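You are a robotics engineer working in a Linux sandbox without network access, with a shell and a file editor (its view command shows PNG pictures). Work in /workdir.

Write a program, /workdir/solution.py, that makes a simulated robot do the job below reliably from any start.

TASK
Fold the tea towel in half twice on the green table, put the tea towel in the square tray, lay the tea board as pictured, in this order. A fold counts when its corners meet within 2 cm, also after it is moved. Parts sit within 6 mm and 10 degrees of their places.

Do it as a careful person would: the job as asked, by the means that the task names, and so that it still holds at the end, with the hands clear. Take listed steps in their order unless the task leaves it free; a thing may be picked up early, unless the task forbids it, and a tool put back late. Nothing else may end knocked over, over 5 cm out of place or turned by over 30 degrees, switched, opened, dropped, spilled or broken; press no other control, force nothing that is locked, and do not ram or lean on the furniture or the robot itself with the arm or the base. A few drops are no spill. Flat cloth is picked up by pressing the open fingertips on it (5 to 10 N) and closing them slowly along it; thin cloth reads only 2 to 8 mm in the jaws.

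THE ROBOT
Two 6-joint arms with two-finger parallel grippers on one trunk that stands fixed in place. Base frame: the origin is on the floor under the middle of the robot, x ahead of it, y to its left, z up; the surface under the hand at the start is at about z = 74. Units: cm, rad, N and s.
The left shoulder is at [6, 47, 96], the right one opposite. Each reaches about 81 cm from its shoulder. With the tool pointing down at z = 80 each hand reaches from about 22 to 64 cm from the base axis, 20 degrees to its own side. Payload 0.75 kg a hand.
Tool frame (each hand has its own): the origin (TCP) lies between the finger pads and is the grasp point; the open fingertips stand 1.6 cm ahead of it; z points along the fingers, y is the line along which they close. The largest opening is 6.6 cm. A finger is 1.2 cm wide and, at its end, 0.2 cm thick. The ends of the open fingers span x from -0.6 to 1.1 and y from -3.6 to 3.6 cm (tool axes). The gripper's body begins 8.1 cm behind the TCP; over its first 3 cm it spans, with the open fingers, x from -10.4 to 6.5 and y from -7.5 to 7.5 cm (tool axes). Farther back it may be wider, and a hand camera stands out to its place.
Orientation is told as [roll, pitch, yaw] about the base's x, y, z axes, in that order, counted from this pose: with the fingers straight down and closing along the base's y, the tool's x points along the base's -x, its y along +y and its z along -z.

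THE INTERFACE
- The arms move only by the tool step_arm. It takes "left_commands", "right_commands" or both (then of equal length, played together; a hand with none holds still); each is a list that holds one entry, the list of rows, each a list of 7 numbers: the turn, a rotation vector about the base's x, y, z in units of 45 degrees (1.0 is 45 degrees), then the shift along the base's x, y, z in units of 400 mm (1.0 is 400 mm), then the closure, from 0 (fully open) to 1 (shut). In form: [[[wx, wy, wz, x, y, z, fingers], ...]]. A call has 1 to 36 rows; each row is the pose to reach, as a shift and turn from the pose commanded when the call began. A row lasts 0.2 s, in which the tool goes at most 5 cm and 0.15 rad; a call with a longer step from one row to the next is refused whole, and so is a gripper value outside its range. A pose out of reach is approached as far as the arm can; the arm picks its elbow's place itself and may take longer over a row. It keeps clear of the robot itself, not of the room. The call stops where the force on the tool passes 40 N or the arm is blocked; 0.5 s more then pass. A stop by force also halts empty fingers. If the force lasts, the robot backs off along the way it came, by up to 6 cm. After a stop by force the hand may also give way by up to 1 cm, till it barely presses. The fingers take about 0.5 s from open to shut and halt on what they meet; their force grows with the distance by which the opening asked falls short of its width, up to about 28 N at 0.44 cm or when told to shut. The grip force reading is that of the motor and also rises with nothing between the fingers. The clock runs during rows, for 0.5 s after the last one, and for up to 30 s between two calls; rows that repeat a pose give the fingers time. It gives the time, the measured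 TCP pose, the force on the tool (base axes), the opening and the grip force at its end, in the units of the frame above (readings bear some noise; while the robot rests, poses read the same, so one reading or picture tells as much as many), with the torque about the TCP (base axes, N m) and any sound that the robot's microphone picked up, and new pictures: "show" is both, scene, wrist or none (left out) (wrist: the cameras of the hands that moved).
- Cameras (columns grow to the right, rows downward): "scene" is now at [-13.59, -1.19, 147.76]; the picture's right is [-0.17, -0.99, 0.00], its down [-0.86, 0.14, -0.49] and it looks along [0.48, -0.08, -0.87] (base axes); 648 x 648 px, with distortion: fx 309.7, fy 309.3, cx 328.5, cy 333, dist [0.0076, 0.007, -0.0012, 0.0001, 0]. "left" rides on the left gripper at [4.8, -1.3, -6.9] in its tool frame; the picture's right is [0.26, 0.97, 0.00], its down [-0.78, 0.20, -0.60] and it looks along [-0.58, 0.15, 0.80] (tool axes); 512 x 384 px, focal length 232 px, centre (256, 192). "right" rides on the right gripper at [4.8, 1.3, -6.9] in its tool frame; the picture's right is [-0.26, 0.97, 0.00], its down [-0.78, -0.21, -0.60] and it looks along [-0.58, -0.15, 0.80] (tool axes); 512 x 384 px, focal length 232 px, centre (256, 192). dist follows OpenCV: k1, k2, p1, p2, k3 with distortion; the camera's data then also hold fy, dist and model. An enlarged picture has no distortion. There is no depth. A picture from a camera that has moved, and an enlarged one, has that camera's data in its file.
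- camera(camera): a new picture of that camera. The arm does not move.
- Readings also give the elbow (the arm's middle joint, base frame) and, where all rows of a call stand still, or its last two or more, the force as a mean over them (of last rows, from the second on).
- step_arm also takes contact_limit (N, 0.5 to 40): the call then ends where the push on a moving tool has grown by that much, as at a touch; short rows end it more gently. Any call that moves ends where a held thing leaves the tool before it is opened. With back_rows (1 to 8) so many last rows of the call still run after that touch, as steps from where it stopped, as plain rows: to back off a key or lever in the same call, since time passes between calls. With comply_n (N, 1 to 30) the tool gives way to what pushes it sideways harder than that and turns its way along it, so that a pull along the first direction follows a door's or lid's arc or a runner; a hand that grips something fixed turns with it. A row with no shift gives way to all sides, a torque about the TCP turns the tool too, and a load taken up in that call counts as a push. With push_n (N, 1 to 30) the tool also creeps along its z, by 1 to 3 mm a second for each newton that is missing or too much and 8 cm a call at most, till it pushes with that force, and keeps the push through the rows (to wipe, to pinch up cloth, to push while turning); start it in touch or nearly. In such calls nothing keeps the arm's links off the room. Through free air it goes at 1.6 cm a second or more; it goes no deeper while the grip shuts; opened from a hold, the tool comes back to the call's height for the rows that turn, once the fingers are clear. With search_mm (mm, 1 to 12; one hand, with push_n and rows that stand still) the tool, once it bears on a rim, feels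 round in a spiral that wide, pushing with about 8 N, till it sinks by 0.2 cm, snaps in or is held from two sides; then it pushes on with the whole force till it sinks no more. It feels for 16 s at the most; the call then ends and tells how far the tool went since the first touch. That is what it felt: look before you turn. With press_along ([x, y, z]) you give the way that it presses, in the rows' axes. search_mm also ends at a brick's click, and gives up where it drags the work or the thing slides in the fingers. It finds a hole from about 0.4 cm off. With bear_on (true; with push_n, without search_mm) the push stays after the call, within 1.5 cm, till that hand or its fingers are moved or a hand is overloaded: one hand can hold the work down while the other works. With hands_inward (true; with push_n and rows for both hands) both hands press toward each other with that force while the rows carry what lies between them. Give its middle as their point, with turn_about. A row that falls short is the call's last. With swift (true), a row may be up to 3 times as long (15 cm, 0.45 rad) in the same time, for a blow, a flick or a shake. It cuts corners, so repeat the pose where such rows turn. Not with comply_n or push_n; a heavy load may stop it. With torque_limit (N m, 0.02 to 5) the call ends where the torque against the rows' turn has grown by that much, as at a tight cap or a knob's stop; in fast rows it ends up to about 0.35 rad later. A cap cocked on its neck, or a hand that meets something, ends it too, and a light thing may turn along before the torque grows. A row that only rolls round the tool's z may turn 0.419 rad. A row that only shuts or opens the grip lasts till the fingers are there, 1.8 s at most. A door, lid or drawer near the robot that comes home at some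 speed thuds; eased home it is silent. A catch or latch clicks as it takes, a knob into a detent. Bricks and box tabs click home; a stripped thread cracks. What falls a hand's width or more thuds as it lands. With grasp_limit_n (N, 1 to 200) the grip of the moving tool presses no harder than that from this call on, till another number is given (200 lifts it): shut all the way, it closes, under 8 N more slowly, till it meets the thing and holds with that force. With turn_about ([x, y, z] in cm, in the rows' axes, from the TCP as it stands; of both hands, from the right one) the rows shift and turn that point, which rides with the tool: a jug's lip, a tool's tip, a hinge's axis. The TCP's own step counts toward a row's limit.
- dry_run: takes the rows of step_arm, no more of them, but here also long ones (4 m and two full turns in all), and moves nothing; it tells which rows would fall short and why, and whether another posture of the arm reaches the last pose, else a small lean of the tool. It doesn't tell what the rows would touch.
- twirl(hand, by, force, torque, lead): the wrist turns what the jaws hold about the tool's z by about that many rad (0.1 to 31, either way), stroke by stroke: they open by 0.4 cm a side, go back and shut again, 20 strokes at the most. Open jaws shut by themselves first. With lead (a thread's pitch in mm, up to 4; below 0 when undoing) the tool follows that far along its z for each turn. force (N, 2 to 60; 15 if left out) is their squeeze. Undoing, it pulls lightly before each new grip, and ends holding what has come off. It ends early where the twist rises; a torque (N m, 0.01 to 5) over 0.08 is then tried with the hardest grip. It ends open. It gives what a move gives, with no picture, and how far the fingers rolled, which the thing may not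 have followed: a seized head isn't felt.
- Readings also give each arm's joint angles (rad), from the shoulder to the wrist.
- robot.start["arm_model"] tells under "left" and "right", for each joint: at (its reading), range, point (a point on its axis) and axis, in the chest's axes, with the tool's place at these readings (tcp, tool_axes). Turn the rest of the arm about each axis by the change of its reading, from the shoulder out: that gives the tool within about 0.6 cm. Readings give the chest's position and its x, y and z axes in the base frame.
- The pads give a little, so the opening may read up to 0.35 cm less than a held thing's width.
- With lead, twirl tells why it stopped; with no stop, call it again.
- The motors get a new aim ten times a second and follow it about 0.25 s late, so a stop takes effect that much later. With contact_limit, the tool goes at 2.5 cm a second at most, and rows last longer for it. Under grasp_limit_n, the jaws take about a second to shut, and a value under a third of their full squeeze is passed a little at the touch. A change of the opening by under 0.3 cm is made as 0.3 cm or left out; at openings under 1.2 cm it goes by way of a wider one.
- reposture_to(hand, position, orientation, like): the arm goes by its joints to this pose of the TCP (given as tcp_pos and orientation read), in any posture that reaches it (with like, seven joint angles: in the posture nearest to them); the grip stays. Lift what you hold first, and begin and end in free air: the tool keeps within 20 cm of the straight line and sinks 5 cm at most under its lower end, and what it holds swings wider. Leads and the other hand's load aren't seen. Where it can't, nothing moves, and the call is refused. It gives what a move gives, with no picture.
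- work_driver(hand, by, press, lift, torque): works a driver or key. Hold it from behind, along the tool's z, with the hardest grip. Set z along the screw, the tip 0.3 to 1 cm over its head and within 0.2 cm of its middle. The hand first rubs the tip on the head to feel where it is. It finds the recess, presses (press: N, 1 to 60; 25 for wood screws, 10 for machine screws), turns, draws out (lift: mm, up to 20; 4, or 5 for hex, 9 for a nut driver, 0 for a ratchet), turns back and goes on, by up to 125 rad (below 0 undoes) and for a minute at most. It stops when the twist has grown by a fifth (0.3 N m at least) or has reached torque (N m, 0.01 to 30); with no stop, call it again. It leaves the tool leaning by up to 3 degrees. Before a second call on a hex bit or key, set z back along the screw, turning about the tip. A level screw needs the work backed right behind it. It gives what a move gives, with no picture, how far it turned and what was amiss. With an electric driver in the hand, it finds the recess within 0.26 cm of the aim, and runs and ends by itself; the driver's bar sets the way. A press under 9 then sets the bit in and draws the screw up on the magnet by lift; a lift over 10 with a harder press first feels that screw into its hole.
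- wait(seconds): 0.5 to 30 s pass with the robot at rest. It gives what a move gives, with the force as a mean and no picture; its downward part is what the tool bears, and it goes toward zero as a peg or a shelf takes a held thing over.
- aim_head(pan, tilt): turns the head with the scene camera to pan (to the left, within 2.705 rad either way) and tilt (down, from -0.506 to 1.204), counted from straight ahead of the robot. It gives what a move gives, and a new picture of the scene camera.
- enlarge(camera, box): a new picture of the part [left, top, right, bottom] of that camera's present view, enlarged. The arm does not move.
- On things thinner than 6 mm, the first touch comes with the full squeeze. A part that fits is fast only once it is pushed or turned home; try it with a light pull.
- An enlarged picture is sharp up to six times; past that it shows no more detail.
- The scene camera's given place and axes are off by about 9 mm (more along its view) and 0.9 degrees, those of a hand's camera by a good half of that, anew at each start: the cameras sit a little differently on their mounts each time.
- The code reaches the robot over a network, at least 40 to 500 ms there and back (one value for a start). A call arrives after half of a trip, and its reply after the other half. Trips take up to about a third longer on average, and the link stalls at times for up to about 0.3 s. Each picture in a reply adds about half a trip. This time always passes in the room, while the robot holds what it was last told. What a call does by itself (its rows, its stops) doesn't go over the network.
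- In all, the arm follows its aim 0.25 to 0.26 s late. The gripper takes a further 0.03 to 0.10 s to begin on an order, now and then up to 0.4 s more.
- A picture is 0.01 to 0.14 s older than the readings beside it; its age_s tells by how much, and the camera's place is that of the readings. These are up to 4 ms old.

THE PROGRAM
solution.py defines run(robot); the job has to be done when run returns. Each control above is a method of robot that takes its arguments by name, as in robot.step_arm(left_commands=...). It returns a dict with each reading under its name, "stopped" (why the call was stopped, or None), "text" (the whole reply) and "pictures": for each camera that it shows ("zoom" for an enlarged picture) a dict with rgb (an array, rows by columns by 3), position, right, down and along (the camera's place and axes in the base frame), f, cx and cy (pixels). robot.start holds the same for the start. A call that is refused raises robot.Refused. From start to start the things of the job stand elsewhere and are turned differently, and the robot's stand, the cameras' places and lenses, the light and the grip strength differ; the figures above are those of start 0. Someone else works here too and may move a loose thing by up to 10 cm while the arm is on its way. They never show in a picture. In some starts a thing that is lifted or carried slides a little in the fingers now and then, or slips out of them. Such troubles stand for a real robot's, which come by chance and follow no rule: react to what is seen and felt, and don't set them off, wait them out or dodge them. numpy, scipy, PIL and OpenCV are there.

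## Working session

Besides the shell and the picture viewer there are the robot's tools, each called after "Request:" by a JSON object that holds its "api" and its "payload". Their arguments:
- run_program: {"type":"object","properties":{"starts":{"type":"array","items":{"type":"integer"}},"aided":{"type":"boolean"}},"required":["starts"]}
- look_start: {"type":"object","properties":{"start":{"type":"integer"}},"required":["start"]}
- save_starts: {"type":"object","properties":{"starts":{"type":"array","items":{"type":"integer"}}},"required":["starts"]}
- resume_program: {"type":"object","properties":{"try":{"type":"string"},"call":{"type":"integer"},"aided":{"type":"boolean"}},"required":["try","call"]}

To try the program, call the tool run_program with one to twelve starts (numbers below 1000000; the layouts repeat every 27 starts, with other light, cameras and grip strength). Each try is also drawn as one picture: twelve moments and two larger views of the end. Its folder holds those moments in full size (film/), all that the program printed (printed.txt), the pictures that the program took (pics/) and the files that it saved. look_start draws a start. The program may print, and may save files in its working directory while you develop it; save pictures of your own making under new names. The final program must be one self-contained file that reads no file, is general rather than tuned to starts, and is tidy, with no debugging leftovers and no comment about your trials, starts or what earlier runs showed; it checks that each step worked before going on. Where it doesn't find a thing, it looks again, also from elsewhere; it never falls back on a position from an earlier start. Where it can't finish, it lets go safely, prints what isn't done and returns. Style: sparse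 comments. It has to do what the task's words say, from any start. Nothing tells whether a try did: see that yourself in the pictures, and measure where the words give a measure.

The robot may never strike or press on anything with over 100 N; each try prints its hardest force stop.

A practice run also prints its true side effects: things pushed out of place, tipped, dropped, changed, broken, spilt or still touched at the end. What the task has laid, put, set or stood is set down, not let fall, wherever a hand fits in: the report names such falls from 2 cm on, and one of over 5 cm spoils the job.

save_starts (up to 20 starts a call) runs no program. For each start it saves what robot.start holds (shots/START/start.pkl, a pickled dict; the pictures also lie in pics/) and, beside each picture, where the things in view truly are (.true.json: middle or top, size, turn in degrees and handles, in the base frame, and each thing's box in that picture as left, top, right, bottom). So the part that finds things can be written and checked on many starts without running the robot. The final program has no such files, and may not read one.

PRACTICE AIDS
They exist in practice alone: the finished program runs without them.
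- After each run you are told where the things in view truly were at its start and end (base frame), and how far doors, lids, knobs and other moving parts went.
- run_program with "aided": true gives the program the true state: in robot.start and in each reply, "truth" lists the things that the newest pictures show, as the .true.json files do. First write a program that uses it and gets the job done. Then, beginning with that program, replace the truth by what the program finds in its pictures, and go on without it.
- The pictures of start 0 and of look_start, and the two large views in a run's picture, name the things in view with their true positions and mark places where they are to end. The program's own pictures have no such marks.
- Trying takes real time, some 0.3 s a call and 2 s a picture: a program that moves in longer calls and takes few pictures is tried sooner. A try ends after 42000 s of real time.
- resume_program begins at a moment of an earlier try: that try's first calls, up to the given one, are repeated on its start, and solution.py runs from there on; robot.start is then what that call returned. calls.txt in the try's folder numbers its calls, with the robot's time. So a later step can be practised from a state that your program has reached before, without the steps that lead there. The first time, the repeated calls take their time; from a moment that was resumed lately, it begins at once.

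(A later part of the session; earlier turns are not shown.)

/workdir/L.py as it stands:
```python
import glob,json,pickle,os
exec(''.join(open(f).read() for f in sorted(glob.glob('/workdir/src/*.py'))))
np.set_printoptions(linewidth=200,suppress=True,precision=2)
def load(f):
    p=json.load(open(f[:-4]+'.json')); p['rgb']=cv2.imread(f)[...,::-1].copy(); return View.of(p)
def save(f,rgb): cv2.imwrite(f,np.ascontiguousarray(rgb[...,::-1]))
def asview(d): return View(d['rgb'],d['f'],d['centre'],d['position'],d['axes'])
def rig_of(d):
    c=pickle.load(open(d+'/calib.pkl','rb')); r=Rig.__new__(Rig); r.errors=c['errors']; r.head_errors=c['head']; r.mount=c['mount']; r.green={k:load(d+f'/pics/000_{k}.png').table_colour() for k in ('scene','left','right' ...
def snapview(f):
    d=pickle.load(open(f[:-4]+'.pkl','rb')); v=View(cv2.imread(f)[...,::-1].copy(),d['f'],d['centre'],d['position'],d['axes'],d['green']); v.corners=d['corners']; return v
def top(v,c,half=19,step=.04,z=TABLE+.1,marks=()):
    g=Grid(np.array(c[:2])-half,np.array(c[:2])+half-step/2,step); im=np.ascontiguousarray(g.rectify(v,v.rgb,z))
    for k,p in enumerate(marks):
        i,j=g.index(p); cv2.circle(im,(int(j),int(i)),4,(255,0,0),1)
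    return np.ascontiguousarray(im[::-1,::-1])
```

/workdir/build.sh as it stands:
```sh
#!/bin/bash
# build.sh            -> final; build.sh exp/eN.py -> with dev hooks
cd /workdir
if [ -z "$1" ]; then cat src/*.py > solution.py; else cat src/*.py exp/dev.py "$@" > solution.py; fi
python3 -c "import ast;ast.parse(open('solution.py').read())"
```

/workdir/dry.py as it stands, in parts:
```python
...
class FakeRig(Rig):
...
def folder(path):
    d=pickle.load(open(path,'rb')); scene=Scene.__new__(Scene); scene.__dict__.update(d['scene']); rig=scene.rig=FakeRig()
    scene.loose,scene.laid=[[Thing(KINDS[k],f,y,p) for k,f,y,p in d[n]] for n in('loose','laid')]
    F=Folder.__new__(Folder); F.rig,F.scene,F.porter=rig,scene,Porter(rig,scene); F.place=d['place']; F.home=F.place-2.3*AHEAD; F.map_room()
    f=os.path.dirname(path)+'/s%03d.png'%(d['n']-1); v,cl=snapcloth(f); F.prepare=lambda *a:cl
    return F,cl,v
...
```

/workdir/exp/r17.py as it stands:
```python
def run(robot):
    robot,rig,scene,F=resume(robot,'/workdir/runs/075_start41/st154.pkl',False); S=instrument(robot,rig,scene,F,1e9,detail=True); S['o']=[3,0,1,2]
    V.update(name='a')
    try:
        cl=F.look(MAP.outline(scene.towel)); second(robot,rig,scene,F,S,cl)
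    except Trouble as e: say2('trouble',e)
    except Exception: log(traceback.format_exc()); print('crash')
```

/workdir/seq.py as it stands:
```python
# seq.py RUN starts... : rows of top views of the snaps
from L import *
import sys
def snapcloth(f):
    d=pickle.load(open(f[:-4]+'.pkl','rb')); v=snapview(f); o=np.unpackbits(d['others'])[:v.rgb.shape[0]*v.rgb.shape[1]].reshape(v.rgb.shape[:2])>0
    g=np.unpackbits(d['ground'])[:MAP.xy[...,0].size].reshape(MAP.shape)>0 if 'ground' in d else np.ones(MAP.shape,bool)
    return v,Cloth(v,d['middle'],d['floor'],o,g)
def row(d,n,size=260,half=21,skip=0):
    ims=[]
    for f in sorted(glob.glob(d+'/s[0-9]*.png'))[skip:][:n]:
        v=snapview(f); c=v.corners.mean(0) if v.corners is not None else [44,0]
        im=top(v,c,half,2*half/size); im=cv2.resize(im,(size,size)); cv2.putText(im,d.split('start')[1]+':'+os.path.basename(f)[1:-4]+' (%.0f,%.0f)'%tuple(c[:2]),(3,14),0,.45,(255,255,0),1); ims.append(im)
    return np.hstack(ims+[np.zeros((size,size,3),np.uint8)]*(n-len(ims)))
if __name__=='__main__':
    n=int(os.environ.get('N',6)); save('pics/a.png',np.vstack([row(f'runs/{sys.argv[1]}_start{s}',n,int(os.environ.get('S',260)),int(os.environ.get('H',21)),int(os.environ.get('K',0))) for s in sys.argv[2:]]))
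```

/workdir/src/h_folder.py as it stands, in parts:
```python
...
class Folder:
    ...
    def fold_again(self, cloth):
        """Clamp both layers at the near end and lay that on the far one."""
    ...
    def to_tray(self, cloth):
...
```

```bash
cd /workdir && cat exp/e16.py && cat dry.py && cat exp/t3.py && cat exp/dev.py
```

```text
import os
def rel(rig,out=AHEAD,order=None):
    c=towel_truth(rig); d=c[:,:2]-c[:,:2].mean(0); o=dict(zip('TABU',order))
    return ' '.join(f'{n}({d[o[n]]@out:.1f},{d[o[n]]@left_of(out):.1f},z{c[o[n],2]-TABLE:.1f})' for n in 'ATUB')+' top %.1f'%(rig.robot.truth['tea towel']['top_z']-TABLE)
def layers(c0,far):
    d=c0[:,:2]-c0[:,:2].mean(0); s=1 if far=='right' else -1
    return [int(np.argmax(d@(s*np.array(w)))) for w in ([1,1],[-1,1],[-1,-1],[1,-1])]
def strip_rel(rig,o):
    c=towel_truth(rig); return f'near T-A {np.round(c[o[0]]-c[o[1]],1)} far U-B {np.round(c[o[3]]-c[o[2]],1)} top %.1f'%(rig.robot.truth['tea towel']['top_z']-TABLE)
def absl(rig,o):
    c=towel_truth(rig)[o]-[0,0,TABLE]; return ' '.join(f'{n}({p[0]:.1f},{p[1]:.1f},z{p[2]:.1f})' for n,p in zip('ATUB',c[[1,0,3,2]]))
def wrist_snap(F,xy,floor,tag):
    rig=F.rig; p=holding('left',xy,floor-TABLE+10,bearing('left',xy))
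    rig.move({'left':[(p[0]+5*UP,p[1],JAW),(*p,None)]}); snap(rig,xy,tag,7,floor,'left'); rig.park()
def say2(*a): print(*a); log('>>>',*a)
class Enough(Exception): pass
def instrument(robot,rig,scene,F,limit,wrists=True,detail=False):
    prep=F.prepare; S=dict(k=0,phase=0)
    def prepare(area=False):
        cl=prep(area); S['k']+=1; save_state(rig,scene,f"st{robot.n+1:03d}",place=F.place)
        try: log('   area %.2f'%(cl.area/TOWEL**2),'ears',cl.ears)
        except Exception as e: log('   ',e)
        return cl
    F.prepare=prepare
    def hook(name,f):
        g=getattr(F,name); setattr(F,name,lambda *a,**k:f(g,*a,**k))
    def carrying(g,c): r=g(c); S['spin']=r[2][1]; log('   carrying %.1f'%r[0],round(r[1].pitch,2),round(r[1].yaw,2),np.array(r[2][1:])); return r
    hook('plan_carrying',carrying)
    def turnplan(g,c):
        r=g(c)
        if S['phase']==2: log('   turning %.1f'%r[0],np.round(c,1).tolist())
        return r
    hook('plan_turning',turnplan)
    def halving(g,c,far): r=g(c,far); S.setdefault('fars',{})[far]=r[0]; S['far']=min(S['fars'],key=S['fars'].get); log('   halving',far,r[0],r[2]); return r
    hook('plan_halving',halving)
    def slide(g,gr,s): log('   slide',[(h,x.xy,round(x.pitch,2),np.atleast_2d(s[h])[-1]) for h,x in gr.items()]); return g(gr,s)
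    hook('slide',slide)
    def passes(g,*a):
        if robot.t>limit: raise Enough()
        return g(*a)
    hook('plan_spreading',passes)
    def shot(tag,wrist=True):
        hands=HANDS if S['phase']==2 else ['left']; tag=tag if S['phase']==2 else 't'+tag
        tp=[rig.position(h)+TIP*rig.axes(h)[:,2] for h in hands]; m=np.mean(tp,0); snap(rig,m[:2],tag,15,max(TABLE,m[2]-6))
        log('   @',tag,'jaws',*[rig.opening(h) for h in hands],'tips',*[np.round(p-[0,0,TABLE],1) for p in tp],absl(rig,S['o']))
        for h in hands if wrists and wrist else ():
            p=F.tips(h); snap(rig,p[:2],tag+h[0].upper(),6.5,p[2]+1.0,h)
    S['shot']=shot
    def phase(n):
        def f(g,*a,**k):
            S['phase']=n
            if n==1: S['c0']=towel_truth(rig); S.pop('o',None); S['fars']={}
            try: return g(*a,**k)
            finally: S['phase']=0
        return f
    hook('fold_once',phase(1)); hook('fold_again',phase(2)); hook('to_tray',phase(3))
    def after(tag):
        def f(g,*a,**k):
            r=g(*a,**k)
            if S['phase']>=2: shot(tag)
            return r
        return f
    hook('gather',after('gath')); hook('scoop',after('took'))
    def follow(g,steps,**k):
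        if S['phase']>=2 and detail and len(steps)>4:
            for i in range(0,len(steps)-1,2): g(steps[i:min(i+2,len(steps)-1)],**k); shot('mid%d'%i,False)
            steps=steps[-1:]
        r=g(steps,**k)
        if S['phase']>=2:
            if k.get('rows')==3: shot('rise')
            elif k.get('rows')==2 and S.pop('slid',0): shot('in')
            elif k.get('speed')==1.8: shot('over' if S['phase']==2 else 'land')
            elif k.get('speed')==2.2: shot('hang',False)
            elif k.get('rows')==4: shot('land')
        return r
    hook('follow',follow)
    mv=rig.move
    def move(goals,**k):
        if k.get('push_n')==2.0: S['slid']=1
        return mv(goals,**k)
    rig.move=move
    def pressed(g,grips,push):
        r=g(grips,push)
        if S['phase']>=2: log('      press',*[np.round(F.tips(h)-at(x.xy,x.floor),2) for h,x in grips.items()])
        return r
    hook('press',pressed)
    return S
def cycle(robot,rig,scene,F,S,cl=None):
    if cl is None: k=S['k']; cl=F.spread(); say2('flat after',S['k']-k-1,'t',robot.t,mism(rig))
    if V.get('square',1) and F.square_up(cl): cl=F.prepare(); log('squared',mism(rig))
    c0=towel_truth(rig)
    if not F.fold_once(cl): return say2('fold1 failed')
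    o=S['o']=layers(c0,S['far']); log('LAYERS',o); cl=F.prepare(); say2('fold1',S['far'],strip_rel(rig,o))
    if mism(rig)[1]>4.5: return
    second(robot,rig,scene,F,S,cl)
def second(robot,rig,scene,F,S,cl):
    o=S['o']; log('   @ strip',absl(rig,o))
    if not F.fold_again(cl): return say2('fold2 failed')
    cl=F.prepare(); log('   @ square',absl(rig,o)); say2('fold2',V['name'],mism(rig)[-1],rel(rig,AHEAD,o))
    if mism(rig)[-1]>4.5 or V.get('stop'): return
    third(robot,rig,scene,F,S,cl)
def third(robot,rig,scene,F,S,cl):
    o=S['o']
    if not F.to_tray(cl): return say2('tray failed')
    F.prepare(); say2('tray',mism(rig)[-1],rel(rig,heading(S['spin']),o))
    c=towel_truth(rig); wrist_snap(F,(c[:,:2].mean(0)+scene.tray[:2])/2,TRAY_FLOOR,'w')
def start_number(): return int(os.getcwd().split('start')[-1].split('/')[0].split('_')[0]) if 'start' in os.getcwd() else 0
# dry runs of Folder steps on saved states with a teleporting rig
from L import *
import time,sys
from seq import snapcloth
class FakeRig(Rig):
    def __init__(s):
        s.closure={h:0. for h in HANDS}; s.P={h:(PARK[h],tool(bearing(h,PARK[h]))) for h in HANDS}; s.worst=0; s.rows=0
    def pose(s,h): return s.P[h]
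    def opening(s,h): return max(0.4,JAW*(1-s.closure[h]))
    def play(s,tracks,**o):
        for h,r in tracks.items():
            s.P[h]=r[-1][:2]; s.closure[h]=r[-1][2]; s.worst=max(s.worst,*(strain(h,p,a) for p,a,_ in r))
        s.rows+=len(r)
def folder(path):
    d=pickle.load(open(path,'rb')); scene=Scene.__new__(Scene); scene.__dict__.update(d['scene']); rig=scene.rig=FakeRig()
    scene.loose,scene.laid=[[Thing(KINDS[k],f,y,p) for k,f,y,p in d[n]] for n in('loose','laid')]
    F=Folder.__new__(Folder); F.rig,F.scene,F.porter=rig,scene,Porter(rig,scene); F.place=d['place']; F.home=F.place-2.3*AHEAD; F.map_room()
    f=os.path.dirname(path)+'/s%03d.png'%(d['n']-1); v,cl=snapcloth(f); F.prepare=lambda *a:cl
    return F,cl,v
def states(run,s): return sorted(glob.glob(f'runs/{run}_start{s}/st*.pkl'),key=lambda p:int(p.split('/st')[-1][:-4]))
def fingers(rig,h):
    p,a=rig.pose(h); o=rig.opening(h)/2
    return np.round([p+a@(PAD+[0,s*o,0])-[0,0,TABLE] for s in (1,-1)],2).tolist()
def watch_folder(detail=False):
    trace(Folder,'fetch','unpinch','spread_by_one','stretch','trail','put_down','fold_once','fold_again','to_tray','lies_flat')
    def wrapm(name,after,before=None):
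        f=getattr(Folder,name)
        def g(self,*a,**k):
            if before: before(self,*a)
            r=f(self,*a,**k); after(self,r,*a); return r
        setattr(Folder,name,g)
    def after_pinch(self,r,grips,*a):
        log(f'#{self.rig.robot.n} t={self.rig.robot.t} pinch',r,[(h,g.xy,round(np.degrees(g.yaw)),round(np.degrees(g.pitch)),'tip-aim',self.tips(h)-at(g.xy,TABLE),self.rig.opening(h)) for h,g in grips.items()])
    wrapm('pinch',after_pinch)
    def after_plan(self,r,cloth,*a): log('   plan',round(float(next(cloth.pairs())[0]),1),r and r[1:])
    wrapm('plan_spreading',after_plan)
    if detail:
        def mid(self): 
            hs=[h for h in HANDS if self.tips(h)[2]<TABLE+25] or HANDS; return np.mean([self.tips(h) for h in hs],0)
        def sn(self,tag): m=mid(self); snap(self.rig,m[:2],tag,13,max(TABLE,m[2]-6))
        def after_follow(self,r,steps):
            log('      follow',r,[(h,self.tips(h)-[0,0,TABLE],'err',self.rig.position(h)-p[0]) for h,p in steps[-1].items()])
            if len(steps)>1: sn(self,'f')
        wrapm('follow',after_follow)
        wrapm('press',lambda self,r,grips,*a:log('      pressed',[(h,self.tips(h)-at(g.xy,TABLE)) for h,g in grips.items()]))
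    def look(self,points,margin=3.0,floor=TABLE):
        rig=self.rig; view=rig.look("scene",at(points,floor),margin); t=rig.robot.truth.get('tea towel',{})
        n=f's{rig.robot.n:03d}'; cv2.imwrite(n+'.png',view.rgb[...,::-1]); tr=towel_truth(rig) if t else None
        pickle.dump(dict(f=view.f,centre=view.centre,position=view.position,axes=view.axes,green=view.green,corners=tr,floor=floor,ground=np.packbits(self.scene.ground),middle=(np.min(points,0)+np.max(points,0))/2,others=np.packbits(grown(self.scene.pixels_of_things(view),3))),open(n+'.pkl','wb'))
        log(f'#{rig.robot.n} t={rig.robot.t} rt={time.time()-_t0:.0f} SNAP',None if tr is None else np.round(tr-[0,0,TABLE],1).tolist(),'top',t.get('top_z'))
        return Cloth(view,(np.min(points,0)+np.max(points,0))/2,floor,grown(self.scene.pixels_of_things(view),3),self.scene.ground)
    Folder.look=look
def flaws(cl,w,l):
    try: log('   flaws',cl.flaws(w,l),'corners',cl.corners.tolist() and np.round(cl.corners,1).tolist())
    except Trouble as e: log('   flaws',e)
def mism(rig):
    c=towel_truth(rig); return np.round(np.sort(cdist(c,c)[np.triu_indices(4,1)]),1).tolist()
def resume(robot,path,detail=True):
    d=pickle.load(open(path,'rb')); robot,rig,scene=load_state(robot,path); watch_folder(detail)
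    F=Folder.__new__(Folder); F.rig,F.scene,F.porter=rig,scene,Porter(rig,scene); F.place=d['place']; F.home=F.place-2.3*AHEAD; F.zone=within(at(F.place,0.),FOLDING_SIZE,MAP.xy); F.map_room()
    return robot,rig,scene,F


import pickle, time, sys
np.set_printoptions(linewidth=200,suppress=True,precision=2)
_log=open('log.txt','w'); _t0=time.time()
def log(*a): print(*a,file=_log,flush=True)
class Spy:
    def __init__(s,robot): s._r=robot; s.start=robot.start; s.Refused=robot.Refused; s.n=0; s.truth={}; s.t=0; s._note(robot.start)
    def _note(s,r):
        s.t=r.get('time_s',s.t)
        if r.get('truth'):
            s.things=r['truth']; s.truth.update({t['name']:t for t in r['truth']})
    def __getattr__(s,k):
        f=getattr(s._r,k)
        def g(**kw):
            r=f(**kw); s.n+=1; s._note(r)
            if r.get('stopped'): log('   [call',s.n,'stopped]',r['stopped'][:90])
            return r
        return g
def say(rig,h,tag=''):
    l=rig.reading; p,R=rig.pose(h)
    log(f'#{rig.robot.n} t={rig.robot.t} rt={time.time()-_t0:.0f}',tag,h,p,lean_and_yaw(h,p,R),'F',l[h+'_ft_force'],'open',l[h+'_opening'],l[h+'_grip_force'])
_adj=adjust
def adjust(rig,s,b):
    b,m=_adj(rig,s,b); log('adjust',b,[c[0][0] for c in s],m); return b,m
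def dump_cal(rig,board,**kw):
    pickle.dump(dict(errors=rig.errors,head=rig.head_errors,board=board,mount=rig.mount,lens=rig.lens['scene'].__dict__,**kw),open('calib.pkl','wb'))
import functools, traceback
def trace(cls,*names):
    for name in names:
        def wrapit(f,name=name):
            @functools.wraps(f)
            def g(self,*a,**k):
                def sh(x):
                    if isinstance(x,Thing): return f'{x.kind.name}{x.foot}y{x.yaw:.2f}p{x.proof:.2f}'
                    if isinstance(x,Kind): return x.name
                    if isinstance(x,Cloth): return ''
                    if isinstance(x,Plan): return f'<{x.hand} c{x.cost:.1f} l{np.degrees(x.lean):.0f} {np.degrees(x.taking):.0f}>{np.degrees(x.setting):.0f}>'
                    if isinstance(x,np.ndarray): return str(x) if x.size<9 else '.'
                    if isinstance(x,(tuple,list)): return '('+','.join(map(sh,x))+')'
                    if callable(x): return 'f'
                    if isinstance(x,float): return f'{x:.2f}'
                    return str(x)[:60]
                rb=self.rig.robot; pre=' '.join(map(sh,a)); n0=rb.n
                r=f(self,*a,**k)
                log(f'#{n0}-{rb.n} t={rb.t} rt={time.time()-_t0:.0f} {name} {pre} -> {sh(r)}')
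                return r
            return g
        setattr(cls,name,wrapit(getattr(cls,name)))
def begin(robot):
    robot=Spy(robot); rig=Rig(robot); rig.park(); rig.aim_head(-0.08,0.87); pano=rig.raw_panorama(); board=calibrate(rig,pano)
    scene=Scene(rig,board,rig.calibrated('scene',pano)); dump_cal(rig,board,pano=pano.__dict__)
    log('scene',board,scene.tray,[(t.kind.name,t.foot[:2],round(t.proof,2)) for t in scene.loose])
    b=robot.truth.get('bamboo tea board'); robot.gauge=np.array(b['centre'][:2])-board[:2] if b else np.zeros(2); log('gauge',robot.gauge)
    return robot,rig,scene
KN={'cup stand':'cup stand','cup':'celadon cup','pot':'small clay pot','infuser':'steel infuser','lid':'clay lid'}
def true_of(rig,scene,kind,foot):
    T=[t for t in getattr(rig.robot,'things',[]) if t['name']==KN[kind.name]]
    if not T: return None
    t=min(T,key=lambda t:norm(np.array(t['centre'][:2])-foot[:2]))
    return np.r_[np.array(t['centre'][:2])-rig.robot.gauge,t['foot_top_z'][0]],t.get('tilt')
def watch_porter():
    trace(Porter,'approach','take','carry','lay','set_aside','search')
    for name in ('observe','in_hand'):
        def w(f,name=name):
            def g(self,hand,a,*b):
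                r=f(self,hand,a,*b); kind=a if b else a.kind; exp=b[0] if b else a.foot; got=r if b else (r.foot if r else None)
                t=true_of(self.rig,self.scene,kind,exp)
                log(f'   #{self.rig.robot.n} {name} {kind.name} exp',exp,'seen-exp',None if got is None else got-exp,'true-exp',t and t[0]-exp,'tilt',t and t[1],'' if b or not r else f'proof {r.proof:.2f} yaw {r.yaw:.2f}','open',self.rig.opening(hand))
                return r
            return g
        setattr(Porter,name,w(getattr(Porter,name)))
    def wg(f):
        def g(self,hand,position=None,axes=None,opening=None,**k):
            r=f(self,hand,position,axes,opening,**k)
            if position is not None: log('      go',position,'err',self.position(hand)-position)
            return r
        return g
    Rig.go=wg(Rig.go)
def final_report(rig,scene):
    rig.park(); rig.look('scene',at(scene.board,TABLE),22); T=rig.robot.things
    b=[t for t in T if 'tea board' in t['name']][0]; B=np.array([*b['centre'][:2],np.radians(b['yaw'])])
    for t in T:
        if t['name'] in KN.values():
            p=(np.array(t['centre'][:2])-B[:2])@rz(B[2])[:2,:2]; R=np.vstack([POT_RING,STAND_RINGS]); d=(p-R)[np.argmin(norm(p-R))]
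            log('FINAL',t['name'],d,'off %.2f'%norm(d),t['foot_top_z'],'tilt',t['tilt'],'yaw',t['yaw']-b['yaw'] if 'pot' in t['name'] else '')
def save_state(rig,scene,name='state',**kw):
    d=dict(rig={k:v for k,v in rig.__dict__.items() if k not in("robot","reading","lens","move")},lens={k:dict(rgb=v.rgb,f=v.f,centre=v.centre,position=v.position,axes=v.axes) for k,v in rig.lens.items()},
      scene={k:v for k,v in scene.__dict__.items() if k not in('rig','view','loose','laid')},loose=[(KINDS.index(t.kind),t.foot,t.yaw,t.proof) for t in scene.loose],laid=[(KINDS.index(t.kind),t.foot,t.yaw,t.proof) for t in scene.laid],gauge=rig.robot.gauge,n=rig.robot.n,**kw)
    rig.reading=rig.robot.wait(seconds=0.5); d['n']=rig.robot.n
    pickle.dump(d,open(name+'.pkl','wb')); log('STATE',name,'call',rig.robot.n,'t',rig.robot.t)
def load_state(robot,path):
    d=pickle.load(open(path,'rb')); robot=Spy(robot); robot.n=d['n']; robot.gauge=d['gauge']
    rig=Rig.__new__(Rig); rig.__dict__.update(d['rig']); rig.robot=robot; rig.reading=robot.start; rig.lens={k:View(**v) for k,v in d['lens'].items()}
    scene=Scene.__new__(Scene); scene.__dict__.update(d['scene']); scene.rig=rig
    scene.loose,scene.laid=[[Thing(KINDS[k],f,y,p) for k,f,y,p in d[n]] for n in('loose','laid')]
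    return robot,rig,scene
def towel_truth(rig):
    t=rig.robot.truth['tea towel']; return np.array(t['own_corners'])-at(rig.robot.gauge,0.)
def snap(rig,c,tag='',margin=21,z=TABLE,cam='scene'):
    v=rig.look(cam,at(c,z),margin); t=rig.robot.truth.get('tea towel',{})
    cv2.imwrite(f's{rig.robot.n:03d}_{tag}.png',v.rgb[...,::-1]); pickle.dump(dict(f=v.f,centre=v.centre,position=v.position,axes=v.axes,green=v.green,corners=towel_truth(rig)),open(f's{rig.robot.n:03d}_{tag}.pkl','wb'))
    log(f'#{rig.robot.n} t={rig.robot.t} rt={time.time()-_t0:.0f} SNAP {tag}',np.round(towel_truth(rig),1).tolist(),'open',t.get('lies_open'),'top',t.get('top_z'),'jaws',[rig.opening(h) for h in HANDS]); return v
```

```bash
cd /workdir && cat src/a_core.py
```

```text
"""Fold the tea towel twice, put it in the tray, then lay the tea board. Units: cm, rad, N."""
from dataclasses import dataclass, replace
from functools import cache, cached_property
from itertools import islice, permutations, product

import cv2
import numpy as np
from scipy import ndimage
from scipy.optimize import least_squares
from scipy.sparse import coo_matrix
from scipy.sparse.csgraph import dijkstra
from scipy.spatial.distance import cdist
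from scipy.spatial.transform import Rotation

TABLE = 74.0
HANDS = ("left", "right")
SHOULDER = {"left": np.array([6.0, 47.0, 96.0]), "right": np.array([6.0, -47.0, 96.0])}
UPPER_ARM, FOREARM, HAND_LENGTH = 30.585, 30.0, 20.0
TIP = 1.6
JAW = 6.6
UP = np.array([0.0, 0.0, 1.0])
FINGERS_DOWN = np.diag([-1.0, 1.0, -1.0])
FLANGE = np.array([[0.0, 0.0, 1.0], [0.0, 1.0, 0.0], [-1.0, 0.0, 0.0]])
WORK_AREA = (16.0, -70.0), (90.0, 56.0)
PARK = {"left": np.array([30.0, 45.0, 104.0]), "right": np.array([26.0, -52.0, 104.0])}


class Trouble(Exception):
    """A step did not work out."""


# ---------------------------------------------------------------- geometry

def norm(v):
    return np.linalg.norm(v, axis=-1)


def unit(v):
    return v / np.maximum(norm(v), 1e-9)[..., None]


def wrap(angle):
    return (angle + np.pi) % (2 * np.pi) - np.pi


def heading(angle):
    return np.stack([np.cos(angle), np.sin(angle)], -1)


def angle_of(v):
    return np.arctan2(v[..., 1], v[..., 0])


def at(xy, z):
    xy = np.asarray(xy, float)[..., :2]
    return np.concatenate([xy, np.broadcast_to(z, xy.shape[:-1])[..., None]], -1)


def turn(vector):
    return cv2.Rodrigues(np.array(vector, float))[0]


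def turn_vector(matrix):
    return Rotation.from_matrix(matrix).as_rotvec()


def rx(a):
    return turn([a, 0, 0])


def ry(a):
    return turn([0, a, 0])


def rz(a):
    return turn([0, 0, a])


def tool(yaw, lean=0.0, toward=0.0):
    """Tool axes: turned by yaw about the vertical, then the fingers leant toward a heading."""
    return turn([lean * np.sin(toward), -lean * np.cos(toward), 0]) @ rz(yaw) @ FINGERS_DOWN


def bearing(hand, point):
    return angle_of(np.asarray(point)[:2] - SHOULDER[hand][:2])


def lean_and_yaw(hand, position, axes):
    """Split tool axes into a lean vector and a yaw on the branch that the wrist can roll to."""
    side = np.cross(-UP, axes[:, 2])
    lean = unit(side) * np.arctan2(norm(side), -axes[2, 2])
    yaw = angle_of((turn(-lean) @ axes @ FINGERS_DOWN)[:, 0])
    q = inverse(hand, position, axes)
    middle = q[0] - 0.3 * q[5]
    return np.append(lean[:2], middle + wrap(yaw - middle))


def forward(hand, q):
    waist = rz(q[0])
    forearm = waist @ ry(q[1] + q[2] - np.pi / 2)
    wrist = SHOULDER[hand] + UPPER_ARM * (waist @ ry(q[1]))[:, 2] + FOREARM * forearm[:, 0]
    axes = forearm @ rx(q[3]) @ ry(q[4]) @ rx(q[5]) @ FLANGE
    return wrist + HAND_LENGTH * axes[:, 2], axes


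def inverse(hand, position, axes):
    wrist = position - HAND_LENGTH * axes[:, 2] - SHOULDER[hand]
    waist = angle_of(wrist)
    cosine = (wrist @ wrist - UPPER_ARM ** 2 - FOREARM ** 2) / (2 * UPPER_ARM * FOREARM)
    elbow = np.arccos(np.clip(cosine, -1, 1))
    shoulder = (np.arctan2(norm(wrist[:2]), wrist[2])
                - np.arctan2(FOREARM * np.sin(elbow), UPPER_ARM + FOREARM * np.cos(elbow)))
    m = (rz(waist) @ ry(shoulder + elbow - np.pi / 2)).T @ axes @ FLANGE.T
    return np.array([waist, shoulder, elbow, np.arctan2(m[1, 0], -m[2, 0]),
                     np.arccos(np.clip(m[0, 0], -1, 1)), np.arctan2(m[0, 1], m[0, 2])])


# An arm's errors: six encoder offsets, turn and shift of its camera, shift and tilt of its base, the shoulder's sag.
ARM_SPREAD = np.r_[0.012, 0.008, 0.008, 0.04, 0.03, 0.05, [0.007] * 3, [0.4] * 3, 0.45, 0.25, 0.12, 0.003, 0.003, 0.001]
ARM_USUAL = np.r_[np.zeros(17), 0.0015]


def joint_errors(q, errors):
    moment = np.sin(q[1]) + 0.7 * np.sin(q[1] + q[2]) + 0.2 * np.sin(q[1] + q[2] + q[4])
    return errors[:6] + [0, errors[17] * moment, 0, 0, 0, 0]


def true_pose(hand, position, axes, errors):
    q = inverse(hand, position, axes)
    position, axes = forward(hand, q + joint_errors(q, errors))
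    tilt = turn([errors[15], errors[16], 0])
    return SHOULDER[hand] + errors[12:15] + tilt @ (position - SHOULDER[hand]), tilt @ axes


def nominal_pose(hand, position, axes, errors):
    tilt = turn([errors[15], errors[16], 0]).T
    q = inverse(hand, SHOULDER[hand] + tilt @ (position - SHOULDER[hand] - errors[12:15]), tilt @ axes)
    return forward(hand, q - joint_errors(q, errors))


def friction(q):
    """How far each joint trails its aim while it slides."""
    return np.array([0.0027, 0.0128 + 0.0116 * abs(np.sin(q[1])), 0.008, 0.0015, 0.004, 0.0026])


def sag(q):
    return np.array([0.0, 0.03 * np.sin(q[1]), 0.0, 0.0, 0.0, 0.0])


def within_limits(aims):
    """Split the steps of all hands where one is too long for a row."""
    split = {hand: rows[:1] for hand, rows in aims.items()}
    for k in range(len(next(iter(aims.values()))) - 1):
        steps = {hand: (rows[k + 1][0] - rows[k][0], turn_vector(rows[k + 1][1] @ rows[k][1].T))
                 for hand, rows in aims.items()}
        count = 1 + int(max(max(norm(shift) / 4.9, norm(spin) / 0.147) for shift, spin in steps.values()))
        for hand, (shift, spin) in steps.items():
            position, axes, _ = aims[hand][k]
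            split[hand] += [(position + part * shift, turn(part * spin) @ axes, aims[hand][k + 1][2])
                            for part in np.arange(1, count + 1) / count]
    return split


def strain(hand, position, axes, twist=1.0):
    """How near a pose is to the arm's limits: 0 is easy, above 1 is out of reach."""
    q = inverse(hand, position, axes)
    stretch = norm(position - HAND_LENGTH * axes[:, 2] - SHOULDER[hand])
    return max(0.0, (stretch - 55) / 4.3, (21 - stretch) / 4, (q[1] - 1.25) / 0.14, (abs(q[3]) - twist) / 0.6,
               (q[4] - 1.8) / 0.27, (0.45 - q[4]) / 0.25, (abs(q[5]) - 2.0 - 0.2 * twist) / 0.6)


def lean_to_reach(hand, point, stretch=58.0):
    """The least outward lean that brings the TCP to a point."""
    toward = bearing(hand, point)
    for lean in np.arange(0, 1.3, 0.02):
        if norm(point - HAND_LENGTH * tool(0, lean, toward)[:, 2] - SHOULDER[hand]) < stretch:
            break
    return lean


def reaching(hand, point, yaw):
    return tool(yaw, lean_to_reach(hand, point), bearing(hand, point))


# ---------------------------------------------------------------- pictures

class View:
    """A picture with its pinhole camera; axes holds right, down and along as columns."""

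    def __init__(self, rgb, f, centre, position, axes, green=None):
        self.rgb, self.f, self.centre = rgb, f, np.asarray(centre, float)
        self.position, self.axes, self.green = position, axes, green

    @classmethod
    def of(cls, picture):
        u, _, v = np.linalg.svd(np.stack([picture[k] for k in ("right", "down", "along")], 1))
        return cls(picture["rgb"], picture["f"], [picture["cx"] - 0.5, picture["cy"] - 0.5],
                   np.array(picture["position"], float), u @ v)

    def placed(self, position, axes, green=None):
        return View(self.rgb, self.f, self.centre, position, axes, green)

    def table_colour(self):
        colours = Grid(*WORK_AREA, 0.5).rectify(self, self.rgb, TABLE).reshape(-1, 3).astype(np.float32)
        red, green, blue = colours.T
        return np.median(colours[(2 * green > 1.06 * (red + blue)) & (green > 0.95 * red) & (green > 40)], 0) + 2

    @cached_property
    def levels(self):
        """Log colours, with the green table at zero."""
        return np.log((cv2.GaussianBlur(self.rgb.astype(np.float32), (0, 0), 1.0) + 2) / self.green)

    @cached_property
    def tones(self):
        light = self.levels[..., 1]
        red, blue = self.levels[..., 0] - light, self.levels[..., 2] - light
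        grey = (red > 0.06) & (red < 0.3) & (blue > -0.08) & (blue < 0.3)
        clay = (red > 0.4) & (red + blue > 0.33)
        cloth = (red + blue > 0.12) & (red < 0.26) & (blue > 0.0)
        masks = {"green": np.hypot(red, blue) < 0.085, "clay": clay, "dark clay": clay & (light < -1.45),
                 "wood": (blue < -0.25) & (np.abs(red + blue) < 0.2), "white": grey & (light > -0.45),
                 "steel": grey | ((light < -1.2) & (red < 0.4) & (blue > -0.1)), "cloth": cloth,
                 "blue": cloth & (blue > 0.125), "navy": cloth & (blue > 0.33), "lit": light > -0.4,
                 "seen": self.rgb.max(-1) > 0}
        return {name: mask.astype(np.float32) for name, mask in masks.items()}

    def project(self, points):
        local = (points - self.position) @ self.axes
        return self.centre + self.f * local[..., :2] / np.maximum(local[..., 2:], 0.1)

    def ray(self, pixels):
        return at((np.asarray(pixels) - self.centre) / self.f, 1.0) @ self.axes.T

    def on_plane(self, pixels, z):
        rays = self.ray(pixels)
        return self.position + rays * ((z - self.position[2]) / np.minimum(rays[..., 2:], -1e-3))

    def pixels_per_cm(self, points):
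        return self.f / np.maximum((points - self.position) @ self.axes[:, 2], 0.1)

    def inside(self, pixels, margin=1):
        return np.all((pixels >= margin) & (pixels < np.array(self.rgb.shape[1::-1]) - 1 - margin), -1)


def sample(image, pixels):
    pixels = np.asarray(pixels, np.float32)
    return cv2.remap(image, pixels[..., 0], pixels[..., 1], cv2.INTER_LINEAR)


def disc(radius):
    size = 2 * int(round(radius)) + 1
    return cv2.getStructuringElement(cv2.MORPH_ELLIPSE, (size, size))


def grown(mask, radius):
    return cv2.dilate(np.uint8(mask), disc(radius)) > 0


def shrunk(mask, radius):
    return cv2.erode(np.uint8(mask), disc(radius)) > 0


class Grid:
    """A patch of a level plane as an array: rows along x, columns along y."""

    def __init__(self, low, high, step):
        self.low, self.step = np.asarray(low, float), step
        axes = [np.arange(a, b, step) for a, b in zip(low, high)]
        self.xy = np.stack(np.meshgrid(*axes, indexing="ij"), -1)
        self.shape = self.xy.shape[:2]

    def rectify(self, view, image, z):
        return sample(image, view.project(at(self.xy, z)))

    def read(self, image, xy):
        index = (np.asarray(xy)[..., :2] - self.low) / self.step
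        flat = ndimage.map_coordinates(image, index.reshape(-1, 2).T, order=1)
        return flat.reshape(index.shape[:-1])

    def index(self, xy):
        index = np.round((np.asarray(xy)[..., :2] - self.low) / self.step).astype(int)
        return tuple(np.moveaxis(np.clip(index, 0, np.array(self.shape) - 1), -1, 0))

    def distance_to(self, mask):
        return cv2.distanceTransform(np.uint8(~mask), cv2.DIST_L2, cv2.DIST_MASK_PRECISE).clip(0, 1e3) * self.step

    def outline(self, mask):
        return self.low + self.step * cv2.convexHull(np.argwhere(mask).astype(np.int32))[:, 0]

    def peak(self, image):
        return self.xy[np.unravel_index(np.argmax(image), self.shape)]

    def ring_mean(self, image, inner, outer):
        n = int(outer / self.step) + 1
        radius = np.hypot(*np.mgrid[-n:n + 1, -n:n + 1]) * self.step
        kernel = ((radius >= inner) & (radius <= outer)).astype(np.float32)
        return cv2.filter2D(image.astype(np.float32), -1, kernel / kernel.sum(), borderType=cv2.BORDER_CONSTANT)


# ---------------------------------------------------------------- the robot

class Rig:
    """The robot in true coordinates: readings and commands pass through the calibration."""

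    def __init__(self, robot):
        self.robot, self.reading = robot, robot.start
        self.errors = {hand: ARM_USUAL for hand in HANDS}
        self.head_errors = np.zeros(6)
        self.closure = {hand: 0.0 for hand in HANDS}
        self.aim = {hand: self.joints(hand) - sag(self.joints(hand)) for hand in HANDS}
        self.lens = {name: View.of(picture) for name, picture in robot.start["pictures"].items()}
        self.green = {name: view.table_colour() for name, view in self.lens.items()}
        self.mount = {}
        for hand in HANDS:
            position, axes = self.read_pose(hand)
            self.mount[hand] = (axes.T @ (self.lens[hand].position - position), axes.T @ self.lens[hand].axes)

    def read_pose(self, hand):
        axes = Rotation.from_euler("xyz", self.reading[hand + "_orientation"]).as_matrix() @ FINGERS_DOWN
        return np.array(self.reading[hand + "_tcp_pos"]), axes

    def pose(self, hand):
        return true_pose(hand, *self.read_pose(hand), self.errors[hand])

    def position(self, hand):
        return self.pose(hand)[0]

    def axes(self, hand):
        return self.pose(hand)[1]

    def opening(self, hand):
        return self.reading[hand + "_opening"]

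    def true_camera(self, camera, view, errors=None):
        """Where a camera really is, given the place that came with its picture."""
        if camera == "scene":
            errors = self.head_errors if errors is None else errors
            return view.position + errors[3:], turn(errors[:3]) @ view.axes
        errors = self.errors[camera] if errors is None else errors
        offset, turned = self.mount[camera]
        axes = view.axes @ turned.T
        position, axes = true_pose(camera, view.position - axes @ offset, axes, errors)
        return position + axes @ (offset + errors[9:12]), axes @ turned @ turn(errors[6:9])

    def calibrated(self, camera, view):
        return view.placed(*self.true_camera(camera, view), self.green[camera])

    def camera_now(self, camera):
        lens = self.lens[camera]
        if camera != "scene":
            position, axes = self.read_pose(camera)
            lens = lens.placed(position + axes @ self.mount[camera][0], axes @ self.mount[camera][1])
        return self.calibrated(camera, lens)

    def aim_head(self, pan, tilt):
        self.reading = self.robot.aim_head(pan=pan, tilt=tilt)
        self.lens["scene"] = View.of(self.reading["pictures"]["scene"])

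    def raw_look(self, camera, points, margin=0.0):
        """A picture enlarged on some points, with a margin in cm round them."""
        lens = self.camera_now(camera)
        size = np.array(lens.rgb.shape[1::-1])
        points = np.reshape(points, (-1, 3))
        pixels, pad = lens.project(points), margin * lens.pixels_per_cm(points)[:, None]
        low, high = (pixels - pad).min(0), (pixels + pad).max(0)
        box = size * np.clip(np.max((high - low) / size), 1 / 6, 1)
        if box[0] > 0.9 * size[0] and camera != "scene":
            return View.of(self.robot.camera(camera=camera)["pictures"][camera])
        corner = np.clip((low + high - box) / 2, 0, size - box)
        reply = self.robot.enlarge(camera=camera, box=[int(v) for v in (*corner, *(corner + box))])
        return View.of(reply["pictures"]["zoom"])

    def look(self, camera, points, margin=0.0):
        return self.calibrated(camera, self.raw_look(camera, points, margin))

    def raw_panorama(self):
        """The whole work area as one sharp picture of the scene camera."""
        tiles = [self.raw_look("scene", at([[21, y + 19], [21, y - 19], [96, y]], TABLE), 2) for y in (-44, -6, 32)]
        f = max(tile.f for tile in tiles)
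        lows = [-tile.centre * f / tile.f for tile in tiles]
        highs = [low + np.array(tile.rgb.shape[1::-1]) * f / tile.f for low, tile in zip(lows, tiles)]
        origin = np.min(lows, 0)
        size = tuple((np.max(highs, 0) - origin).astype(int).tolist())
        canvas = np.zeros((size[1], size[0], 3), np.uint8)
        for tile, low in zip(tiles, lows):
            affine = np.c_[np.eye(2) * f / tile.f, low - origin]
            covered = cv2.warpAffine(np.full(tile.rgb.shape[:2], 255, np.uint8), affine, size) == 255
            canvas[covered] = cv2.warpAffine(tile.rgb, affine, size)[covered]
        return View(canvas, f, -origin, tiles[0].position, tiles[0].axes)

    def joints(self, hand):
        return inverse(hand, *self.read_pose(hand))

    def play(self, tracks, **options):
        """Run rows of true (position, axes, closure) for one or both hands; tells why it stopped."""
        before = {hand: self.joints(hand) for hand in tracks}
        aims, ends = {}, {}
        for hand, rows in tracks.items():
            q = before[hand]
            slack = np.clip(q - sag(q) - self.aim[hand], -friction(q), friction(q))
            aims[hand] = [(*forward(hand, q - slack - sag(q)), self.closure[hand])]
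            for position, axes, closure in rows:
                last, q = q, inverse(hand, *nominal_pose(hand, position, axes, self.errors[hand]))
                slack = np.clip(slack - 8 * wrap(q - last), -friction(q), friction(q))
                aims[hand].append((*forward(hand, q - slack - sag(q)), closure))
            ends[hand] = q, slack
        stopped = self.send(within_limits(aims), options)
        for hand in tracks:
            q, (end, slack) = self.joints(hand), ends[hand]
            slid = (np.abs(q - before[hand]) > 0.004) & (np.abs(slack) >= friction(end)) | ("push_n" in options)
            self.aim[hand] = q - sag(q) - np.clip(slack + ~slid * (q - end), -friction(q), friction(q))
        return stopped

    def send(self, aims, options):
        for first in range(0, len(next(iter(aims.values()))) - 1, 36):
            commands = {}
            for hand, rows in aims.items():
                (position, axes, _), *rows = rows[first:first + 37]
                commands[hand + "_commands"] = [[
                    [*(turn_vector(a @ axes.T) / (np.pi / 4)).tolist(), *((p - position) / 40).tolist(),
                     float(np.clip(closure, 0, 1))] for p, a, closure in rows]]
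                self.closure[hand] = rows[-1][2]
            self.reading = self.robot.step_arm(**commands, **options)
            if self.reading["stopped"]:
                return self.reading["stopped"]
        return None

    def move(self, goals, speed=4.2, spin=0.125, rows=1, **options):
        """Go through waypoints (position, axes, opening) in straight lines; None keeps a value."""
        state = {}
        for hand in goals:
            position, axes = self.pose(hand)
            state[hand] = np.r_[position, lean_and_yaw(hand, position, axes), self.closure[hand]]
        tracks = {hand: [] for hand in goals}
        for waypoints in zip(*goals.values()):
            ends = {}
            for hand, (position, axes, opening) in zip(goals, waypoints):
                end = ends[hand] = state[hand].copy()
                if position is not None:
                    end[:3] = position
                if axes is not None:
                    end[3:6] = lean_and_yaw(hand, end[:3], axes)
                if opening is not None:
                    end[6] = 1 - opening / JAW
            count = int(np.ceil(max(rows, *(max(norm((ends[h] - state[h])[:3]) / speed,
                                                norm((ends[h] - state[h])[3:6]) / spin) for h in goals))))
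            for hand in goals:
                for s in np.linspace(state[hand], ends[hand], count + 1)[1:]:
                    tracks[hand].append((s[:3], turn([s[3], s[4], 0]) @ tool(s[5]), s[6]))
            state = ends
        return self.play(tracks, **options)

    def go(self, hand, position=None, axes=None, opening=None, **options):
        return self.move({hand: [(position, axes, opening)]}, **options)

    def park(self, hands=HANDS):
        goals = {}
        for hand in hands:
            position = self.position(hand)
            raised = at(position, max(position[2], 92))
            goals[hand] = [(raised, None, None), (PARK[hand], tool(bearing(hand, PARK[hand])), JAW)]
        self.move(goals)
```

```bash
cd /workdir && ./build.sh exp/t3.py exp/e16.py exp/r17.py && cat > d10.py <<'E'
from dry import *
F,cl,v=folder('runs/075_start41/st154.pkl')
F.look=lambda *a,**k:cl
F.rig.reading={}
_op=FakeRig.opening
print(F.fold_again(cl), F.rig.worst, F.rig.rows)
print(F.to_tray(cl), F.rig.worst, F.rig.rows)
E
python3 d10.py; cat L.py
```

```text
True 1.2499361902794393 168
True 1.2499361902794393 321
import glob,json,pickle,os
exec(''.join(open(f).read() for f in sorted(glob.glob('/workdir/src/*.py'))))
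np.set_printoptions(linewidth=200,suppress=True,precision=2)
def load(f):
    p=json.load(open(f[:-4]+'.json')); p['rgb']=cv2.imread(f)[...,::-1].copy(); return View.of(p)
def save(f,rgb): cv2.imwrite(f,np.ascontiguousarray(rgb[...,::-1]))
def asview(d): return View(d['rgb'],d['f'],d['centre'],d['position'],d['axes'])
def rig_of(d):
    c=pickle.load(open(d+'/calib.pkl','rb')); r=Rig.__new__(Rig); r.errors=c['errors']; r.head_errors=c['head']; r.mount=c['mount']; r.green={k:load(d+f'/pics/000_{k}.png').table_colour() for k in ('scene','left','right')}; return r,c
def snapview(f):
    d=pickle.load(open(f[:-4]+'.pkl','rb')); v=View(cv2.imread(f)[...,::-1].copy(),d['f'],d['centre'],d['position'],d['axes'],d['green']); v.corners=d['corners']; return v
def top(v,c,half=19,step=.04,z=TABLE+.1,marks=()):
    g=Grid(np.array(c[:2])-half,np.array(c[:2])+half-step/2,step); im=np.ascontiguousarray(g.rectify(v,v.rgb,z))
    for k,p in enumerate(marks):
        i,j=g.index(p); cv2.circle(im,(int(j),int(i)),4,(255,0,0),1)
    return np.ascontiguousarray(im[::-1,::-1])
```

Request:
{"api": "resume_program", "payload": {"try": "075_start41", "call": 154, "aided": true}}

```text
start 41: the program ran to its end; ended at 379 s after 63 calls; force stops 0; side effects: none; picture: runs/076_start41/film.png
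truly, at the start (base frame, cm): tea towel middle [50.2, -4.2, 75.9], its own corners [[45.4, 4.7, 74.1], [46.4, -7.1, 74.1], [57.8, -11.9, 74.1], [59.2, 6.2, 74.1]], 34% lying open; green table top [58.8, 25.0, 74.0], turned 90.0 degrees; basket top [56.6, 32.5, 74.5], turned -88.0 degrees; bamboo tea board middle [43.8, -33.5, 75.1], turned -90.0 degrees; cup stand middle [32.3, 32.1, 74.6], turned -50.0 degrees; celadon cup middle [33.9, 41.7, 76.0], turned 36.0 degrees; cup stand middle [35.4, 7.6, 74.6], turned -57.0 degrees; celadon cup middle [41.1, 33.0, 76.0], turned -87.0 degrees; cup stand middle [28.7, 20.9, 74.6], turned -93.0 degrees; celadon cup middle [50.2, 12.6, 76.0], turned 129.0 degrees; small clay pot middle [72.6, -35.0, 76.8], turned 148.0 degrees; steel infuser middle [64.6, 11.3, 75.8], turned 162.0 degrees; clay lid middle [51.5, -14.4, 75.5], turned 83.0 degrees; square tray middle [56.6, 32.5, 75.5], turned -88.0 degrees
truly, at the end (base frame, cm): tea towel middle [50.1, -2.1, 74.6], its own corners [[45.5, -4.6, 75.0], [56.5, 4.7, 74.1], [56.3, 4.8, 74.2], [58.8, 3.9, 74.1]], 27% lying open; green table top [58.8, 25.0, 74.0], turned 90.0 degrees; basket top [56.6, 32.5, 74.5], turned -88.0 degrees; bamboo tea board middle [43.8, -33.5, 75.1], turned -90.0 degrees; cup stand middle [32.3, 32.1, 74.6], turned -50.0 degrees; celadon cup middle [33.9, 41.7, 76.0], turned 36.0 degrees; cup stand middle [36.8, 23.6, 74.6], turned -47.0 degrees; celadon cup middle [41.1, 33.0, 76.0], turned -87.0 degrees; cup stand middle [28.7, 20.9, 74.6], turned -93.0 degrees; celadon cup middle [41.4, 40.3, 76.0], turned 133.0 degrees; small clay pot middle [72.6, -35.0, 76.8], turned 148.0 degrees; steel infuser middle [64.6, 11.3, 75.8], turned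 162.0 degrees; clay lid middle [63.0, -40.3, 75.5], turned 49.0 degrees; thumb nut middle [30.8, 48.0, 74.5], turned -90.0 degrees; thumb nut middle [35.8, 48.0, 74.5], turned -90.0 degrees; thumb nut middle [30.8, 53.0, 74.5], turned -90.0 degrees
fold2 a 15.8 A(-8.8,-6.8,z1.0) T(4.5,1.7,z0.1) U(2.0,2.6,z0.2) B(2.2,2.5,z0.1) top 3.6
```

```bash
cd /workdir && cat f2.sh wm2.py; ./f2.sh runs/076_start41; ls runs/076_start41
```

```text
#!/bin/bash
# f2.sh DIR : fold-2 part of a log, short
awk '/LAYERS/{b=""} {b=b"\n"$0} END{print b}' $1/log.txt | grep -E "^   @|>>>|press|turning|carrying|stopped|Error|Trace|File" | sed -e 's/  */ /g' -e 's/\[ /[/g' -e 's/ \]/]/g' | cut -c1-200
# wm2.py RUN "starts" tags... : one row a start, wrist views upright
import sys,glob,cv2,numpy as np,os
run=sys.argv[1]; rows=[]; W=int(os.environ.get('W',400)); H=W*3//4
for s in sys.argv[2].split():
    ims=[]
    for t in sys.argv[3:]:
        f=sorted(glob.glob(f'runs/{run}_start{s}/s*_{t}.png'))
        if not f: ims.append(np.zeros((H,W,3),np.uint8)); continue
        im=cv2.imread(f[int(os.environ.get('K',0))%len(f)]); h,w=im.shape[:2]
        if t[-1] in 'LR': im=np.uint8(255*(im[::-1,::-1][h//6:5*h//6,w//6:5*w//6]/255)**.5)
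        else: im=im[h//8:7*h//8]
        im=cv2.resize(im,(W,H),interpolation=cv2.INTER_AREA)
        cv2.putText(im,s+' '+t,(5,16),0,.55,(0,255,255),2); ims.append(im)
    rows.append(np.hstack(ims))
cv2.imwrite('pics/a.png',np.vstack(rows))
 @ strip A(28.3,4.2,z0.1) T(28.5,4.9,z0.3) U(56.9,4.6,z0.2) B(57.1,4.4,z0.1)
 turning 1.5 [[28.7, 4.9], [28.7, -9.1], [57.0, -9.6], [57.4, 4.6]]
 press [0.3 -0.09 0.55] [0.16 -0.09 0.59]
 press [-0.14 0.21 0.51]
 press [-0.02 0.19 0.53]
 @ gath jaws 4.03 4.12 tips [32.4 2.6 0.9] [32.6 -6.7 0.9] A(29.7,3.6,z0.0) T(30.0,4.2,z0.1) U(56.9,4.7,z0.2) B(57.0,4.5,z0.1)
 @ rise jaws 4.03 4.12 tips [32.1 2.9 3.7] [32.2 -6.9 3.7] A(28.6,4.0,z0.1) T(28.8,4.6,z0.1) U(56.8,4.8,z0.2) B(56.9,4.5,z0.1)
 press [-0.13 0.48 0.52] [-0.16 -0.23 0.6]
 press [-0.22 0.54 0.51]
 @ in jaws 3.72 3.81 tips [31.7 1.2 1.5] [31.9 -5.2 1.5] A(28.4,2.4,z0.1) T(28.5,1.4,z0.3) U(56.7,4.8,z0.2) B(56.8,4.6,z0.1)
 @ took jaws 0.15 0.22 tips [31.8 2.2 0.8] [31.8 -6.7 0.4] A(28.5,3.6,z0.1) T(28.6,3.0,z1.1) U(56.7,4.8,z0.2) B(56.8,4.6,z0.1)
 @ mid0 jaws 0.15 0.22 tips [38.2 2.5 6.2] [38.2 -6.9 6.4] A(29.6,0.0,z0.1) T(35.3,2.1,z8.2) U(56.8,4.7,z0.2) B(56.9,4.5,z0.1)
 @ mid2 jaws 0.15 0.22 tips [46.9 2.1 9.5] [46.8 -6.9 9.8] A(41.9,-6.7,z1.1) T(48.4,1.5,z12.6) U(56.8,4.7,z0.2) B(56.9,4.5,z0.1)
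 @ mid4 jaws 0.15 0.22 tips [55.8 1.9 3.9] [56. -6.9 3.8] A(46.6,-5.2,z1.4) T(58.8,1.6,z5.8) U(56.8,4.7,z0.2) B(56.9,4.5,z0.1)
 @ over jaws 0.15 0.22 tips [55.9 2. 1.6] [56.1 -7. 1.6] A(46.6,-5.2,z1.1) T(58.8,1.4,z3.5) U(56.8,4.7,z0.2) B(56.9,4.6,z0.1)
 @ land jaws 0.15 0.22 tips [54. 2. 1.] [54. -7. 1.1] A(45.0,-4.6,z1.0) T(56.6,1.2,z3.0) U(55.7,4.9,z0.2) B(55.9,4.7,z0.1)
 @ square A(45.0,-4.6,z1.0) T(58.3,3.9,z0.1) U(55.8,4.8,z0.2) B(56.0,4.7,z0.1)
>>> fold2 a 15.8 A(-8.8,-6.8,z1.0) T(4.5,1.7,z0.1) U(2.0,2.6,z0.2) B(2.2,2.5,z0.1) top 3.6
calls.txt
film
film.png
log.txt
pics
printed.txt
s155.pkl
s155.png
s169_gath.pkl
s169_gath.png
s170_gathL.pkl
s170_gathL.png
s171_gathR.pkl
s171_gathR.png
s173_rise.pkl
s173_rise.png
s174_riseL.pkl
s174_riseL.png
s175_riseR.pkl
s175_riseR.png
s186_in.pkl
s186_in.png
s187_inL.pkl
s187_inL.png
s188_inR.pkl
s188_inR.png
s190_took.pkl
s190_took.png
s191_tookL.pkl
s191_tookL.png
s192_tookR.pkl
s192_tookR.png
s193.pkl
s193.png
s195_mid0.pkl
s195_mid0.png
s197_mid2.pkl
s197_mid2.png
s199_mid4.pkl
s199_mid4.png
s201_over.pkl
s201_over.png
s202_overL.pkl
s202_overL.png
s203_overR.pkl
s203_overR.png
s205_land.pkl
s205_land.png
s206_landL.pkl
s206_landL.png
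s207_landR.pkl
s207_landR.png
s216.pkl
s216.png
solution.py
st217.pkl
```

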